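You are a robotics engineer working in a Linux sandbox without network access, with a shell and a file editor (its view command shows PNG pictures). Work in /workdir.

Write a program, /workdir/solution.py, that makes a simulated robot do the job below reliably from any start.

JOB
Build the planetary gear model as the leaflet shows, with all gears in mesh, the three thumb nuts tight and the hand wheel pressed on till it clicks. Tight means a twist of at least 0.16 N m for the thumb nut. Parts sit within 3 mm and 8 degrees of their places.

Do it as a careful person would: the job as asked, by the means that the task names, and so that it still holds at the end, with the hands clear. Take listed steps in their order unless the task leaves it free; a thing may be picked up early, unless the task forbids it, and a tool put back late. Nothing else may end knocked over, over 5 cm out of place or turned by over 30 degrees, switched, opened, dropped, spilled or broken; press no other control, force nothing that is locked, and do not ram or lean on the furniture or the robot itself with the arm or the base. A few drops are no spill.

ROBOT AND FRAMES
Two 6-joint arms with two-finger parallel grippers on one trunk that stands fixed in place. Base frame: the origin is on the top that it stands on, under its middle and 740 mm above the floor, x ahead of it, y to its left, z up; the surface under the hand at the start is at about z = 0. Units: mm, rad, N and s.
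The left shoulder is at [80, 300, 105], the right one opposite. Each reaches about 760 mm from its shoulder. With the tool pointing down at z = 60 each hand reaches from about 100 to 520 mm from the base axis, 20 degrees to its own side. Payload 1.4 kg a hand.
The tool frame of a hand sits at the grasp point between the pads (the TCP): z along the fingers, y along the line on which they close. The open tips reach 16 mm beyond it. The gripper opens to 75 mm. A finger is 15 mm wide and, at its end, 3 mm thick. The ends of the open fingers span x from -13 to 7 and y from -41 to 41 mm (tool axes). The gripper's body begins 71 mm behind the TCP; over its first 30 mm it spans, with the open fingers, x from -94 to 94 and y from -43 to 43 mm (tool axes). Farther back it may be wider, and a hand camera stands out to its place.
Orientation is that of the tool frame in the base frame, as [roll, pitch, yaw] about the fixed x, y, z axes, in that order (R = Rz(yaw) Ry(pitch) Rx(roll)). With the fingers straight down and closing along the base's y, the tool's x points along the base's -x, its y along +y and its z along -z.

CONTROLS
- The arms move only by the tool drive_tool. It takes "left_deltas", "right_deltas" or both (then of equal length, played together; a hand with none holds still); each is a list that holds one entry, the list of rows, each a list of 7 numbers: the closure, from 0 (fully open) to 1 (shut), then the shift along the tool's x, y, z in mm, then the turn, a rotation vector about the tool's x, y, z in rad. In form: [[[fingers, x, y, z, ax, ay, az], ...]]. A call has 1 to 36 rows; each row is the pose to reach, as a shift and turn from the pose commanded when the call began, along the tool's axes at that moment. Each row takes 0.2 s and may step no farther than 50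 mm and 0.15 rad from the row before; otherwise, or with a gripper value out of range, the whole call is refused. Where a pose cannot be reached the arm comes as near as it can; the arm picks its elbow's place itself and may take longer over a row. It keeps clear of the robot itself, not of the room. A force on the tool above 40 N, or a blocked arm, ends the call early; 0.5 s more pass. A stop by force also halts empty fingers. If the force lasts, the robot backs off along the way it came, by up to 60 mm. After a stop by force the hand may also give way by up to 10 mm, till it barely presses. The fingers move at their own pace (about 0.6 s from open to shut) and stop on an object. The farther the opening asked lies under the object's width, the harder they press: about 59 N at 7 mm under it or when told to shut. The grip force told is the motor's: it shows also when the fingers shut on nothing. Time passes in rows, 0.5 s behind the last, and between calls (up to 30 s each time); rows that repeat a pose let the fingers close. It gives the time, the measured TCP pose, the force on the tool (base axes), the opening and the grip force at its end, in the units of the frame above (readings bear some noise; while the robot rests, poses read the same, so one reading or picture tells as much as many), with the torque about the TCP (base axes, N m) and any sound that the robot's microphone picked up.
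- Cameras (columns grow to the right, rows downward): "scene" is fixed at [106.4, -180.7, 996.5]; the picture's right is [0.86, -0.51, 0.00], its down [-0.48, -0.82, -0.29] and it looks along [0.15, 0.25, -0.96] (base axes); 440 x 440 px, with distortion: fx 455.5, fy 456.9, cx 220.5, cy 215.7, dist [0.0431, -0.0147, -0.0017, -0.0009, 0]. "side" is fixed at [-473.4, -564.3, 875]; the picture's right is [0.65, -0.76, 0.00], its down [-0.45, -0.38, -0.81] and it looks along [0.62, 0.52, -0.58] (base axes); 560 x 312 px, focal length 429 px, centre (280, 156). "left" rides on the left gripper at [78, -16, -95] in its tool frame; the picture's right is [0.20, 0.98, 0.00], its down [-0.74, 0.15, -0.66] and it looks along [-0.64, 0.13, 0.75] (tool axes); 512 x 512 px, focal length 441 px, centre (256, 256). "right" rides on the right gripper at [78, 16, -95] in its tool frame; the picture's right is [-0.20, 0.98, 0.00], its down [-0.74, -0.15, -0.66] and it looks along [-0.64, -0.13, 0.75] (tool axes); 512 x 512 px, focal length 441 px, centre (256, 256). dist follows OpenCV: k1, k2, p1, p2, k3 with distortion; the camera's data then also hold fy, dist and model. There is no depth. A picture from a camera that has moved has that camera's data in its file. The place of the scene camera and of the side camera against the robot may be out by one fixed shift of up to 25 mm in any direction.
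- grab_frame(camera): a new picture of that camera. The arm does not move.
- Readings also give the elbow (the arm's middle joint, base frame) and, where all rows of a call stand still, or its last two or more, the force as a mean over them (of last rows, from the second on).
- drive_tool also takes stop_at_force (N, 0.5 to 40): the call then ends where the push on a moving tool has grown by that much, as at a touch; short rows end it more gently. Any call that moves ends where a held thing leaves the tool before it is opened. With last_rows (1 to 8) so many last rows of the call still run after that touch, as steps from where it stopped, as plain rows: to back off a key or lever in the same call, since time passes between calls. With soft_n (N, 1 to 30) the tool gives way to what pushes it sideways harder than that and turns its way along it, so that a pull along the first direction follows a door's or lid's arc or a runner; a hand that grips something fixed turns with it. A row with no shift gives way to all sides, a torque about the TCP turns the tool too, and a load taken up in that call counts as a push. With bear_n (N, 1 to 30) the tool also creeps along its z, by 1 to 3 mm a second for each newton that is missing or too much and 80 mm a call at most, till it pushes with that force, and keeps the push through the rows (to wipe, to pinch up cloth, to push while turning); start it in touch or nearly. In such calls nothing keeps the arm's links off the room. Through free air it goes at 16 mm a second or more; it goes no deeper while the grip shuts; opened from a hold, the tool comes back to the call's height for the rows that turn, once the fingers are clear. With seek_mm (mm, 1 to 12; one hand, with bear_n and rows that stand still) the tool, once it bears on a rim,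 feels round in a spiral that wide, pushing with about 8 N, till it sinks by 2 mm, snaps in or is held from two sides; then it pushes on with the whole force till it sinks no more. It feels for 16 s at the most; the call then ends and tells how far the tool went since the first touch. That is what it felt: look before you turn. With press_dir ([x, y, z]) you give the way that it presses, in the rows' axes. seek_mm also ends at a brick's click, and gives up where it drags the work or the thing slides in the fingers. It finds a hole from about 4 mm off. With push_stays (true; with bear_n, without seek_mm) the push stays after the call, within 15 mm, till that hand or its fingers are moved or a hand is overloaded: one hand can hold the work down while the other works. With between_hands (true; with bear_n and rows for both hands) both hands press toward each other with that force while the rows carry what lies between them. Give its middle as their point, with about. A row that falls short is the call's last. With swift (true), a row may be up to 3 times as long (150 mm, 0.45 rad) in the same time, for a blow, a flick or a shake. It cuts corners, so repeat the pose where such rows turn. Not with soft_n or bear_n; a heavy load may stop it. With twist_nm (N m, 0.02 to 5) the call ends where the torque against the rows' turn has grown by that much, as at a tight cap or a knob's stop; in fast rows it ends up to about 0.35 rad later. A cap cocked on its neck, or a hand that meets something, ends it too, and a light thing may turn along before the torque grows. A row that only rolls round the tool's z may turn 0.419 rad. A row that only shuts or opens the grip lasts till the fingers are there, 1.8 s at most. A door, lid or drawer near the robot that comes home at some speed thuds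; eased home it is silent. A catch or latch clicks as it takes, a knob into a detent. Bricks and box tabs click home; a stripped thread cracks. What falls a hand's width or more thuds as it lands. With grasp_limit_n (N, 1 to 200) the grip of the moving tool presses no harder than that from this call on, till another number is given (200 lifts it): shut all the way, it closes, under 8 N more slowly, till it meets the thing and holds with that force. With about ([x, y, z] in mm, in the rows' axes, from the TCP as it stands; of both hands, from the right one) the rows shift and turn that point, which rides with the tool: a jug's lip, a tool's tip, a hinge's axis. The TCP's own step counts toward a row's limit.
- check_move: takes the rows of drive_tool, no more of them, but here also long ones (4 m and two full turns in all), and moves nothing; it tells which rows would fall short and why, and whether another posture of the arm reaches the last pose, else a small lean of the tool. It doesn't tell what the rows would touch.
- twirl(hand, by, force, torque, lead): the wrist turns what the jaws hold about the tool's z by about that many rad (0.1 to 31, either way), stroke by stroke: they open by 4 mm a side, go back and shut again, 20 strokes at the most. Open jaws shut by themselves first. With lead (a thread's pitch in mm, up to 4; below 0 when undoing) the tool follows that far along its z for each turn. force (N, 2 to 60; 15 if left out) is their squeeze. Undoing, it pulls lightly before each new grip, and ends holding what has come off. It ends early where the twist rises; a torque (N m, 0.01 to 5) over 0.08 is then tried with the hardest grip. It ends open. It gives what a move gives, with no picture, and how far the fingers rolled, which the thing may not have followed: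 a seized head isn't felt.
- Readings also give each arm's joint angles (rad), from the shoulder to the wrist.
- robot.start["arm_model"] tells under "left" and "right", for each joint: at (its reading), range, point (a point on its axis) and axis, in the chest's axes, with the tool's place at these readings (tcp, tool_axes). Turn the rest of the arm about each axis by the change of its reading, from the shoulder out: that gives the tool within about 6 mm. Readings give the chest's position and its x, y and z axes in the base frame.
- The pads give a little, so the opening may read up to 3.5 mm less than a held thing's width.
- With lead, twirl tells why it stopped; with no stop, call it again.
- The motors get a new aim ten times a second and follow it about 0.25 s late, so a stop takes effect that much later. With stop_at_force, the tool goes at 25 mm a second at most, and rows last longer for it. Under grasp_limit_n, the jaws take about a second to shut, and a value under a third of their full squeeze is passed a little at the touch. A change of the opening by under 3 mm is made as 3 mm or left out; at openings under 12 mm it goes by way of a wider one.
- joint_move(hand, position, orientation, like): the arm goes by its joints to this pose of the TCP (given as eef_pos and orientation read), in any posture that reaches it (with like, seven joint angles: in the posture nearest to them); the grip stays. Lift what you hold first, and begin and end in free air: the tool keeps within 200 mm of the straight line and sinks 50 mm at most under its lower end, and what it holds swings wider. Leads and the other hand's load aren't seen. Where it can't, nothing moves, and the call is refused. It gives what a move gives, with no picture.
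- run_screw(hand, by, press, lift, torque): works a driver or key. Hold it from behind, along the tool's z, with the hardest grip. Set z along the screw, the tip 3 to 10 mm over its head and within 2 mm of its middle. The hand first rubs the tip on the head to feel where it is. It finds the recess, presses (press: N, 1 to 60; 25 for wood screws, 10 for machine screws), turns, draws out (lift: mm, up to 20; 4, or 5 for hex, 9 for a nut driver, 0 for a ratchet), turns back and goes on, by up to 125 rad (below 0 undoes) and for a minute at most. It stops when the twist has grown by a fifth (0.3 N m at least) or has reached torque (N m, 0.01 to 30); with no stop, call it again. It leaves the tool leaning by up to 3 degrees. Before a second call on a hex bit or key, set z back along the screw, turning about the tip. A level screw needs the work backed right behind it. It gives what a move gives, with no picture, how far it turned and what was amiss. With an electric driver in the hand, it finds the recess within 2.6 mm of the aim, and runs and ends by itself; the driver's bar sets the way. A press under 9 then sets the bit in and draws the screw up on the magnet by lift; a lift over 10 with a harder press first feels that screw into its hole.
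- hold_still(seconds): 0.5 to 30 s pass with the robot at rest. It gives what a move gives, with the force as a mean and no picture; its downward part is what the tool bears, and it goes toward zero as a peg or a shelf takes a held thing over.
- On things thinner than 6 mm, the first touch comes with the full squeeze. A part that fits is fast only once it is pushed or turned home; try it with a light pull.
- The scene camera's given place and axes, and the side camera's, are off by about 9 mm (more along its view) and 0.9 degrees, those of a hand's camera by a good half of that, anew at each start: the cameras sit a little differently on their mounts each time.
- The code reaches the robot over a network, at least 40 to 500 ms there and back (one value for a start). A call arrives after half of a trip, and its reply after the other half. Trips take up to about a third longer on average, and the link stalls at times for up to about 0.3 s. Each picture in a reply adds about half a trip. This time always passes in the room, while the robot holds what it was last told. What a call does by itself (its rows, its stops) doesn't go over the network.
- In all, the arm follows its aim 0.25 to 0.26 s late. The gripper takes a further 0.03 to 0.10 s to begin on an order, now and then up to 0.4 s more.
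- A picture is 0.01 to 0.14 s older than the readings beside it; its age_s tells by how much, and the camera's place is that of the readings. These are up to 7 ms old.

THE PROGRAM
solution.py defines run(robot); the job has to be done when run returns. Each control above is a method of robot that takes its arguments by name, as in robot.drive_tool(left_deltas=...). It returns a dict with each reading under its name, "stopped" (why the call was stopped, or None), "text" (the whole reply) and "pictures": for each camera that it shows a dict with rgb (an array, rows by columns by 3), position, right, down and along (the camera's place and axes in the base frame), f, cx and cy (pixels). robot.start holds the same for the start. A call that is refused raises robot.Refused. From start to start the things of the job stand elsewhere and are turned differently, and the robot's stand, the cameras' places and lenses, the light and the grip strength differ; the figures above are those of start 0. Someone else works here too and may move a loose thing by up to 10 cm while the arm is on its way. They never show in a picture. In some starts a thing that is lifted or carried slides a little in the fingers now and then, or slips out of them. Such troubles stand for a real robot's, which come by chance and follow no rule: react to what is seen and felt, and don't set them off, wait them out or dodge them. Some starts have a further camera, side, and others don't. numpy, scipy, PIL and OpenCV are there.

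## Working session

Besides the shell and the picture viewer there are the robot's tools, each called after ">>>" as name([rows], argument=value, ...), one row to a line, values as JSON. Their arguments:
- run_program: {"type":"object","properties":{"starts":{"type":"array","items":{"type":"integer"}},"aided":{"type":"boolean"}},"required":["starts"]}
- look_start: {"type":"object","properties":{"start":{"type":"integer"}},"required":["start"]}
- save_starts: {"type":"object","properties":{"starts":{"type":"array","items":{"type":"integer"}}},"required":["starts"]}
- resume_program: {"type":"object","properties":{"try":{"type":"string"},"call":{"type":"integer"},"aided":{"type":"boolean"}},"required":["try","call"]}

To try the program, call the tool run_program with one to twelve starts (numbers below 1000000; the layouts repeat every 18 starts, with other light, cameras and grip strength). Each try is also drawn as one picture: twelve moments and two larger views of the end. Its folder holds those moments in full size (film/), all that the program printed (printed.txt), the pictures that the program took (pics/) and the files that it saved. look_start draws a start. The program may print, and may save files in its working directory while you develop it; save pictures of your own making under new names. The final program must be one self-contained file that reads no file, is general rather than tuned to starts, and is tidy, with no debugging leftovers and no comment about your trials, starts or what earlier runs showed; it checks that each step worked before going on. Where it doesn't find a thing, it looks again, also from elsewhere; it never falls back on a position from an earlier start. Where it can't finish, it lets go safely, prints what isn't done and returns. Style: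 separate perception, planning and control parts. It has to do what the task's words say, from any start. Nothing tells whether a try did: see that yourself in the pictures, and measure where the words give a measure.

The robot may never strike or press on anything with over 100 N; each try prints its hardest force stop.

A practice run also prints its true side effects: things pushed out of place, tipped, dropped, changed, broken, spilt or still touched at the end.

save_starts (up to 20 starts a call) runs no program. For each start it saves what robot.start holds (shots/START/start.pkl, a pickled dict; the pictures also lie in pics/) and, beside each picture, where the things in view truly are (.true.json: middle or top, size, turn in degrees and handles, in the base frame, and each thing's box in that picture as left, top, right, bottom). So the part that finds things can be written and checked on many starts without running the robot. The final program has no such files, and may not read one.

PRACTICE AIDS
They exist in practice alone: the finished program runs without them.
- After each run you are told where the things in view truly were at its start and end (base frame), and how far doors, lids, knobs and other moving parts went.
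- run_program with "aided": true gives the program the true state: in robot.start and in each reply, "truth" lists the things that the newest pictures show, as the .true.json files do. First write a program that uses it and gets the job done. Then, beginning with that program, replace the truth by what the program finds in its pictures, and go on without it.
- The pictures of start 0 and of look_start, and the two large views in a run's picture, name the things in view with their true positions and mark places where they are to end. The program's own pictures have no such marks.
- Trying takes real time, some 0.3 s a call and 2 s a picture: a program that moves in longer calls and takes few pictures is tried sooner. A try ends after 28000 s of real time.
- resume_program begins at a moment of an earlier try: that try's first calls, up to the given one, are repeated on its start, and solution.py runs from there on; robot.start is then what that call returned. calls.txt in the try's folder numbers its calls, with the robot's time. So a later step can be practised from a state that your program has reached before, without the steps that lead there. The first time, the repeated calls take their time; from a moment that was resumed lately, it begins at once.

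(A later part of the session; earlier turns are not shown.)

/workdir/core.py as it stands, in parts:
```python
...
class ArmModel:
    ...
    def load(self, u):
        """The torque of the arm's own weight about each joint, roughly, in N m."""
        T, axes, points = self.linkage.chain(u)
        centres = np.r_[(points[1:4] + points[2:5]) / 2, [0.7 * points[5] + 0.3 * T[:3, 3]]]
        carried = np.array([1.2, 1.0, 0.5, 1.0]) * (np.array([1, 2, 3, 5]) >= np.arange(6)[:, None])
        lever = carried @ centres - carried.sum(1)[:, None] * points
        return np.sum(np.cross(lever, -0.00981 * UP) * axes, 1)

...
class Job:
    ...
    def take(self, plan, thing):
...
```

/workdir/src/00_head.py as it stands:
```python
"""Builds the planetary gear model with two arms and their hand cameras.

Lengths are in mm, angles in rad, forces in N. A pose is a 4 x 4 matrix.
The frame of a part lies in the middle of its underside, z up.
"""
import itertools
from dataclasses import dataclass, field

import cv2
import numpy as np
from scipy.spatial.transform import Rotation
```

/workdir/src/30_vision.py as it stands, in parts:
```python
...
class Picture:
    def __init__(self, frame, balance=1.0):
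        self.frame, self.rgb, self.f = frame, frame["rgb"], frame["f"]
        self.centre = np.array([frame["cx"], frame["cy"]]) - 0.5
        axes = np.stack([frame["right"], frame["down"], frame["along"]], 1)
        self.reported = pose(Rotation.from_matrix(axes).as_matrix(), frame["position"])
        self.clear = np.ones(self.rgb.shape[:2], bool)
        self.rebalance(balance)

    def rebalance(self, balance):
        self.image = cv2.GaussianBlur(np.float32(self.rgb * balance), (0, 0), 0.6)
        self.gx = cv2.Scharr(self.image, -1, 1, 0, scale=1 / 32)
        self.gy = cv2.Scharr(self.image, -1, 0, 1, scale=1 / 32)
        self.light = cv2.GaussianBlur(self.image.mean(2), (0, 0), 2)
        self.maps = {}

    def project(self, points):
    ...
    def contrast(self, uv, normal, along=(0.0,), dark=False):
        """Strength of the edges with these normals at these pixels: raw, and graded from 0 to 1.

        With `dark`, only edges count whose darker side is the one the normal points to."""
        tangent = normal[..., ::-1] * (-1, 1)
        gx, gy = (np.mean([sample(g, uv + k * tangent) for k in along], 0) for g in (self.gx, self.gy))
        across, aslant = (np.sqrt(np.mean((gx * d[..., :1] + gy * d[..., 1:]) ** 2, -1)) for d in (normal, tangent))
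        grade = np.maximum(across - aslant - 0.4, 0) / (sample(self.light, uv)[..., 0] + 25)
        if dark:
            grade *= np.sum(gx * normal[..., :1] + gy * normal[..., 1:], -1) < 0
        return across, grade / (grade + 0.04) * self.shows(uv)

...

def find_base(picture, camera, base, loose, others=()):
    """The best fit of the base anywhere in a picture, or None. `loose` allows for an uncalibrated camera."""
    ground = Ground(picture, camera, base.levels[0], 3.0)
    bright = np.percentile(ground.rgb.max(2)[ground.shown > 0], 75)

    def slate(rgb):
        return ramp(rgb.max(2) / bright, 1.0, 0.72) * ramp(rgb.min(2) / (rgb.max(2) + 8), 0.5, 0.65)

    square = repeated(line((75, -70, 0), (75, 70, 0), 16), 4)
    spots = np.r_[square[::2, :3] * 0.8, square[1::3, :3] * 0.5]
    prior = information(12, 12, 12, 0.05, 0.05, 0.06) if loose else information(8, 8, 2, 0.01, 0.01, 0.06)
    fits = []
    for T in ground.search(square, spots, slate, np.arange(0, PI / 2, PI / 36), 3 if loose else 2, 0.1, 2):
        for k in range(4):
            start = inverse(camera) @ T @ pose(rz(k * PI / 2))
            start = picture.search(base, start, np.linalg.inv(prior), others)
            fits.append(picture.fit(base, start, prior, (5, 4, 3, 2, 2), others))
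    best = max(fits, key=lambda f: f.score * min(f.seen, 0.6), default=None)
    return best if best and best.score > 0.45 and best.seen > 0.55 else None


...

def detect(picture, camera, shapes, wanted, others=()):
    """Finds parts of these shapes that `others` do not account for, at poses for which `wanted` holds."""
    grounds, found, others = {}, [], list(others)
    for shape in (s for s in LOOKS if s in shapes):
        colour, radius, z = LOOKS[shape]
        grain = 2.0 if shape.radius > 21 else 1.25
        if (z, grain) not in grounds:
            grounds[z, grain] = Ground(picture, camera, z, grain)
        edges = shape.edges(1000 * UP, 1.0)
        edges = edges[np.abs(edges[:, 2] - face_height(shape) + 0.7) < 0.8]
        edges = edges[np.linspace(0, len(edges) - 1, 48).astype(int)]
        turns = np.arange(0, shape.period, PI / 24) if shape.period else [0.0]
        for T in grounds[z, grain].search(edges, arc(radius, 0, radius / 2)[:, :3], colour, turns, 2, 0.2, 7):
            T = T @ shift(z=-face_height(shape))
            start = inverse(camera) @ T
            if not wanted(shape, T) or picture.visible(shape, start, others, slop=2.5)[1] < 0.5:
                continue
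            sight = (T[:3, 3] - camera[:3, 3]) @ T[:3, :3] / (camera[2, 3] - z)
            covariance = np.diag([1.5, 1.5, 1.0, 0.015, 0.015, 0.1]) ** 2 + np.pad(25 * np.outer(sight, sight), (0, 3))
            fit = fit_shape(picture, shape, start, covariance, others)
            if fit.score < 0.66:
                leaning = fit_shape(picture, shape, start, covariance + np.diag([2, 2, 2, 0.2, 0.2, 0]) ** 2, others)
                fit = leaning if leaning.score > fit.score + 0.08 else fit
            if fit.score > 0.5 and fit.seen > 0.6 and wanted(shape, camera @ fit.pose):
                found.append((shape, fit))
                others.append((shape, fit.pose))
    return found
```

```bash
cd /workdir; for d in runs/*; do f=$(ls -t $d/calls.txt 2>/dev/null); first=$(find $d -type f -printf '%T@\n' | sort -n | head -1); last=$(find $d -type f -printf '%T@\n' | sort -n | tail -1); echo "$d $(date -d @${first%.*} +%d_%H:%M:%S) $(date -d @${last%.*} +%H:%M:%S) $(tail -1 $d/calls.txt 2>/dev/null)"; done
```

```text
runs/002_start5 01_00:00:00 21:32:00 15 9.9 s grab_frame
runs/003_start5 01_00:00:00 23:13:26 166 153.0 s drive_tool
runs/004_start13 01_00:00:00 21:59:00 116 232.7 s drive_tool
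runs/004_start2 01_00:00:00 21:58:21 64 131.6 s drive_tool
runs/004_start3 01_00:00:00 21:57:33 116 169.3 s drive_tool
runs/004_start5 01_00:00:00 21:58:03 116 168.6 s drive_tool
runs/004_start7 01_00:00:00 21:56:24 60 100.8 s drive_tool
runs/004_start8 01_00:00:00 21:58:24 76 153.1 s drive_tool
runs/005_start13 01_00:00:00 22:03:51 65 84.0 s drive_tool
runs/006_start18 01_00:00:00 23:11:58 76 75.3 s drive_tool
runs/006_start30 01_00:00:00 23:12:45 76 94.6 s drive_tool
runs/007_start19 01_00:00:00 23:13:33 82 107.0 s drive_tool
runs/007_start20 01_00:00:00 23:14:08 82 83.0 s drive_tool
runs/007_start21 01_00:00:00 23:14:20 82 87.7 s drive_tool
runs/007_start22 01_00:00:00 23:14:52 82 108.0 s drive_tool
runs/007_start23 01_00:00:00 23:15:06 82 80.6 s drive_tool
runs/007_start24 01_00:00:00 23:15:37 82 83.6 s drive_tool
runs/007_start25 01_00:00:00 23:15:52 76 81.6 s drive_tool
runs/007_start26 01_00:00:00 23:16:17 76 95.2 s drive_tool
runs/008_start5 01_00:00:00 23:28:13 144 179.5 s drive_tool
runs/009_start5 01_00:00:00 23:33:05 255 239.5 s drive_tool
runs/010_start5 01_00:00:00 23:37:51 238 335.7 s drive_tool
runs/011_start5 01_00:00:00 23:43:37 218 338.6 s drive_tool
runs/012_start5 01_00:00:00 23:46:03 142 180.5 s grab_frame
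runs/013_start5 01_00:00:00 23:49:02 229 287.8 s grab_frame
runs/014_start5 01_00:00:00 23:52:29 224 274.4 s grab_frame
runs/015_start5 01_00:00:00 23:54:37 215 276.0 s grab_frame
runs/016_start5 01_00:00:00 23:58:24 257 344.2 s drive_tool
runs/017_start5 01_00:00:00 00:02:47 560 371.7 s check_move
runs/018_start5 01_00:00:00 00:04:01 1552 485.6 s check_move
runs/019_start5 01_00:00:00 00:14:08 404 490.4 s grab_frame
runs/020_start5 01_00:00:00 00:26:06 422 518.4 s grab_frame
runs/021_start5 01_00:00:00 00:39:31 475 647.3 s drive_tool
runs/022_start5 01_00:00:00 00:46:00 442 543.7 s grab_frame
runs/023_start5 01_00:00:00 00:57:37 571 717.9 s drive_tool
runs/024_start5 01_00:00:00 01:00:02 446 544.8 s grab_frame
runs/025_start5 01_00:00:00 01:11:30 554 703.8 s grab_frame
runs/026_start5 01_00:00:00 01:28:20 593 821.7 s grab_frame
runs/027_start5 01_00:00:00 01:56:03 668 875.3 s drive_tool
runs/028_start5 01_00:00:00 02:01:01 592 752.4 s drive_tool
runs/029_start5 01_00:00:00 02:05:27 586 749.5 s drive_tool
runs/030_start5 01_00:00:00 02:07:00 586 749.5 s drive_tool
runs/031_start5 01_00:00:00 02:08:29 591 759.1 s drive_tool
runs/032_start5 01_00:00:00 02:32:41 705 977.5 s drive_tool
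runs/033_start5 01_00:00:00 03:11:14 796 1092.5 s grab_frame
```

```bash
cd /workdir && cp -r src old/src_0350 && python3 - <<'E'
def edit(p,*pairs):
    s=open(p).read()
    for a,b in pairs:
        assert s.count(a)==1,(p,a,s.count(a))
        s=s.replace(a,b)
    open(p,'w').write(s)
edit('src/00_head.py',("from dataclasses import dataclass, field\n","from dataclasses import dataclass, field\nfrom functools import cached_property\n"))
edit('src/30_vision.py',
("""        self.rebalance(balance)

    def rebalance(self, balance):
        self.image = cv2.GaussianBlur(np.float32(self.rgb * balance), (0, 0), 0.6)
        self.gx = cv2.Scharr(self.image, -1, 1, 0, scale=1 / 32)
        self.gy = cv2.Scharr(self.image, -1, 0, 1, scale=1 / 32)
        self.light = cv2.GaussianBlur(self.image.mean(2), (0, 0), 2)
        self.maps = {}
""","""        self.balance, self.maps = balance, {}

    @cached_property
    def image(self):
        return cv2.GaussianBlur(np.float32(self.rgb * self.balance), (0, 0), 0.6)

    @cached_property
    def slopes(self):
        return [cv2.Scharr(self.image, -1, *d, scale=1 / 32) for d in ((1, 0), (0, 1))]

    @cached_property
    def light(self):
        return cv2.GaussianBlur(self.image.mean(2), (0, 0), 2)

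    def forget(self):
        \"\"\"Frees the memory that the derived images take.\"\"\"
        self.maps = {}
        for name in ("image", "slopes", "light"):
            self.__dict__.pop(name, None)
"""),
("for g in (self.gx, self.gy))","for g in self.slopes)"),
("def find_base(picture, camera, base, loose, others=()):","def find_base(picture, camera, base, loose, others=()):"),
("    return best if best and best.score > 0.45 and best.seen > 0.55 else None",
 "    return best if best and best.score > (0.45 if loose else 0.38) and best.seen > 0.55 else None"),
("def detect(picture, camera, shapes, wanted, others=()):\n    \"\"\"Finds parts of these shapes that `others` do not account for, at poses for which `wanted` holds.\"\"\"",
 "def detect(picture, camera, shapes, wanted, others=(), raised=0.0):\n    \"\"\"Finds parts of these shapes that `others` do not account for, at poses for which `wanted` holds.\"\"\""),
("        grain = 2.0 if shape.radius > 21 else 1.25\n","        z, grain = z + raised, 2.0 if shape.radius > 21 else 1.25\n"),
)
E
grep -n "rebalance\|maps.clear\|\.gx\|\.gy" src/*.py dev.py hooks.py; ls runs/032_start5/ov | head -3; python3 - <<'E'
import cv2,glob,json,numpy as np
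out=[]
for f in sorted(glob.glob('/workdir/shots/*/pics/*right.true.json'))[:18]:
    for t in json.load(open(f))['things']:
        if t['name']=='hand wheel':
            x0,y0,x1,y1=t['box']; im=cv2.imread(f.replace('.true.json','.png'))
            cx,cy=(x0+x1)//2,(y0+y1)//2
            if 70<cx<440 and 70<cy<440: out.append(cv2.resize(im[cy-70:cy+70,cx-70:cx+70][::-1,::-1],None,fx=2.2,fy=2.2,interpolation=cv2.INTER_CUBIC))
print(len(out)); cv2.imwrite('/workdir/view/a.png',np.hstack(out[:4]))
E
```

```text
src/45_scene.py:164:                view.picture.maps.clear()
src/70_survey.py:41:            view.picture.maps.clear()
src/70_survey.py:66:            view.picture.rebalance(view.arm.balance)
src/70_survey.py:69:            view.picture.maps.clear()
0589_look.jpg
0593_look.jpg
0593_on_thu.jpg
0Traceback (most recent call last):
  File "<stdin>", line 9, in <module>
    return _nx.concatenate(arrs, 1, dtype=dtype, casting=casting)
           ~~~~~~~~~~~~~~~^^^^^^^^^^^^^^^^^^^^^^^^^^^^^^^^^^^^^^^
ValueError: need at least one array to concatenate
```

View /workdir/view/a.png

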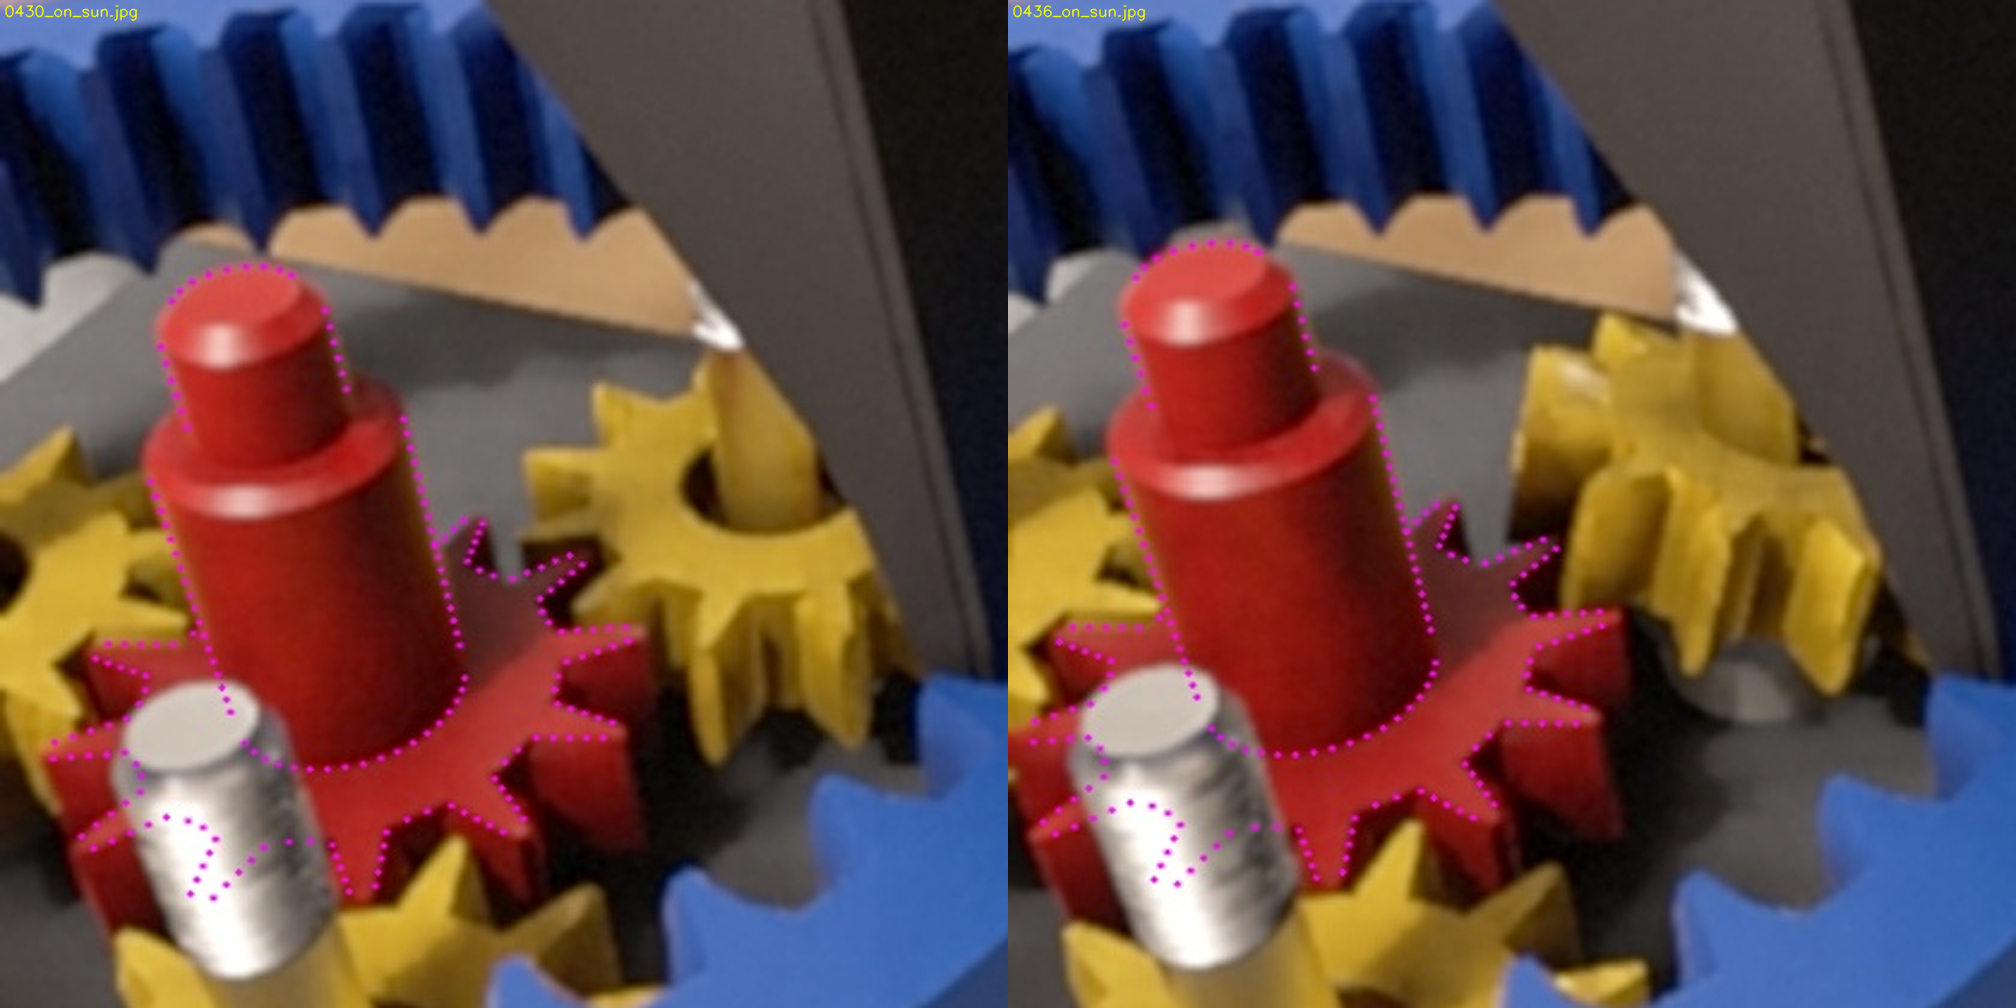

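```bash
cd /workdir && python3 - <<'E'
import cv2,glob,json,numpy as np
out=[]
for f in sorted(glob.glob('/workdir/runs/008_start5/pics/*right.json')):
    c=json.load(open(f)); p=np.array([428,-297,25])-c['position']
    z=p@c['along']; u=c['cx']+c['f']*(p@c['right'])/z; v=c['cy']+c['f']*(p@c['down'])/z
    if z>0 and 90<u<420 and 90<v<420:
        im=cv2.imread(f.replace('.json','.png')); u,v=int(u),int(v)
        out.append((z,cv2.resize(im[v-90:v+90,u-90:u+90][::-1,::-1],None,fx=2,fy=2,interpolation=cv2.INTER_CUBIC)))
out.sort(key=lambda o:o[0]); print([round(o[0]) for o in out]); cv2.imwrite('/workdir/view/a.png',np.hstack([o[1] for o in out[:3]]))
E
```

```text
[221, 225, 251, 260, 272, 281, 304, 313, 365, 373]
```

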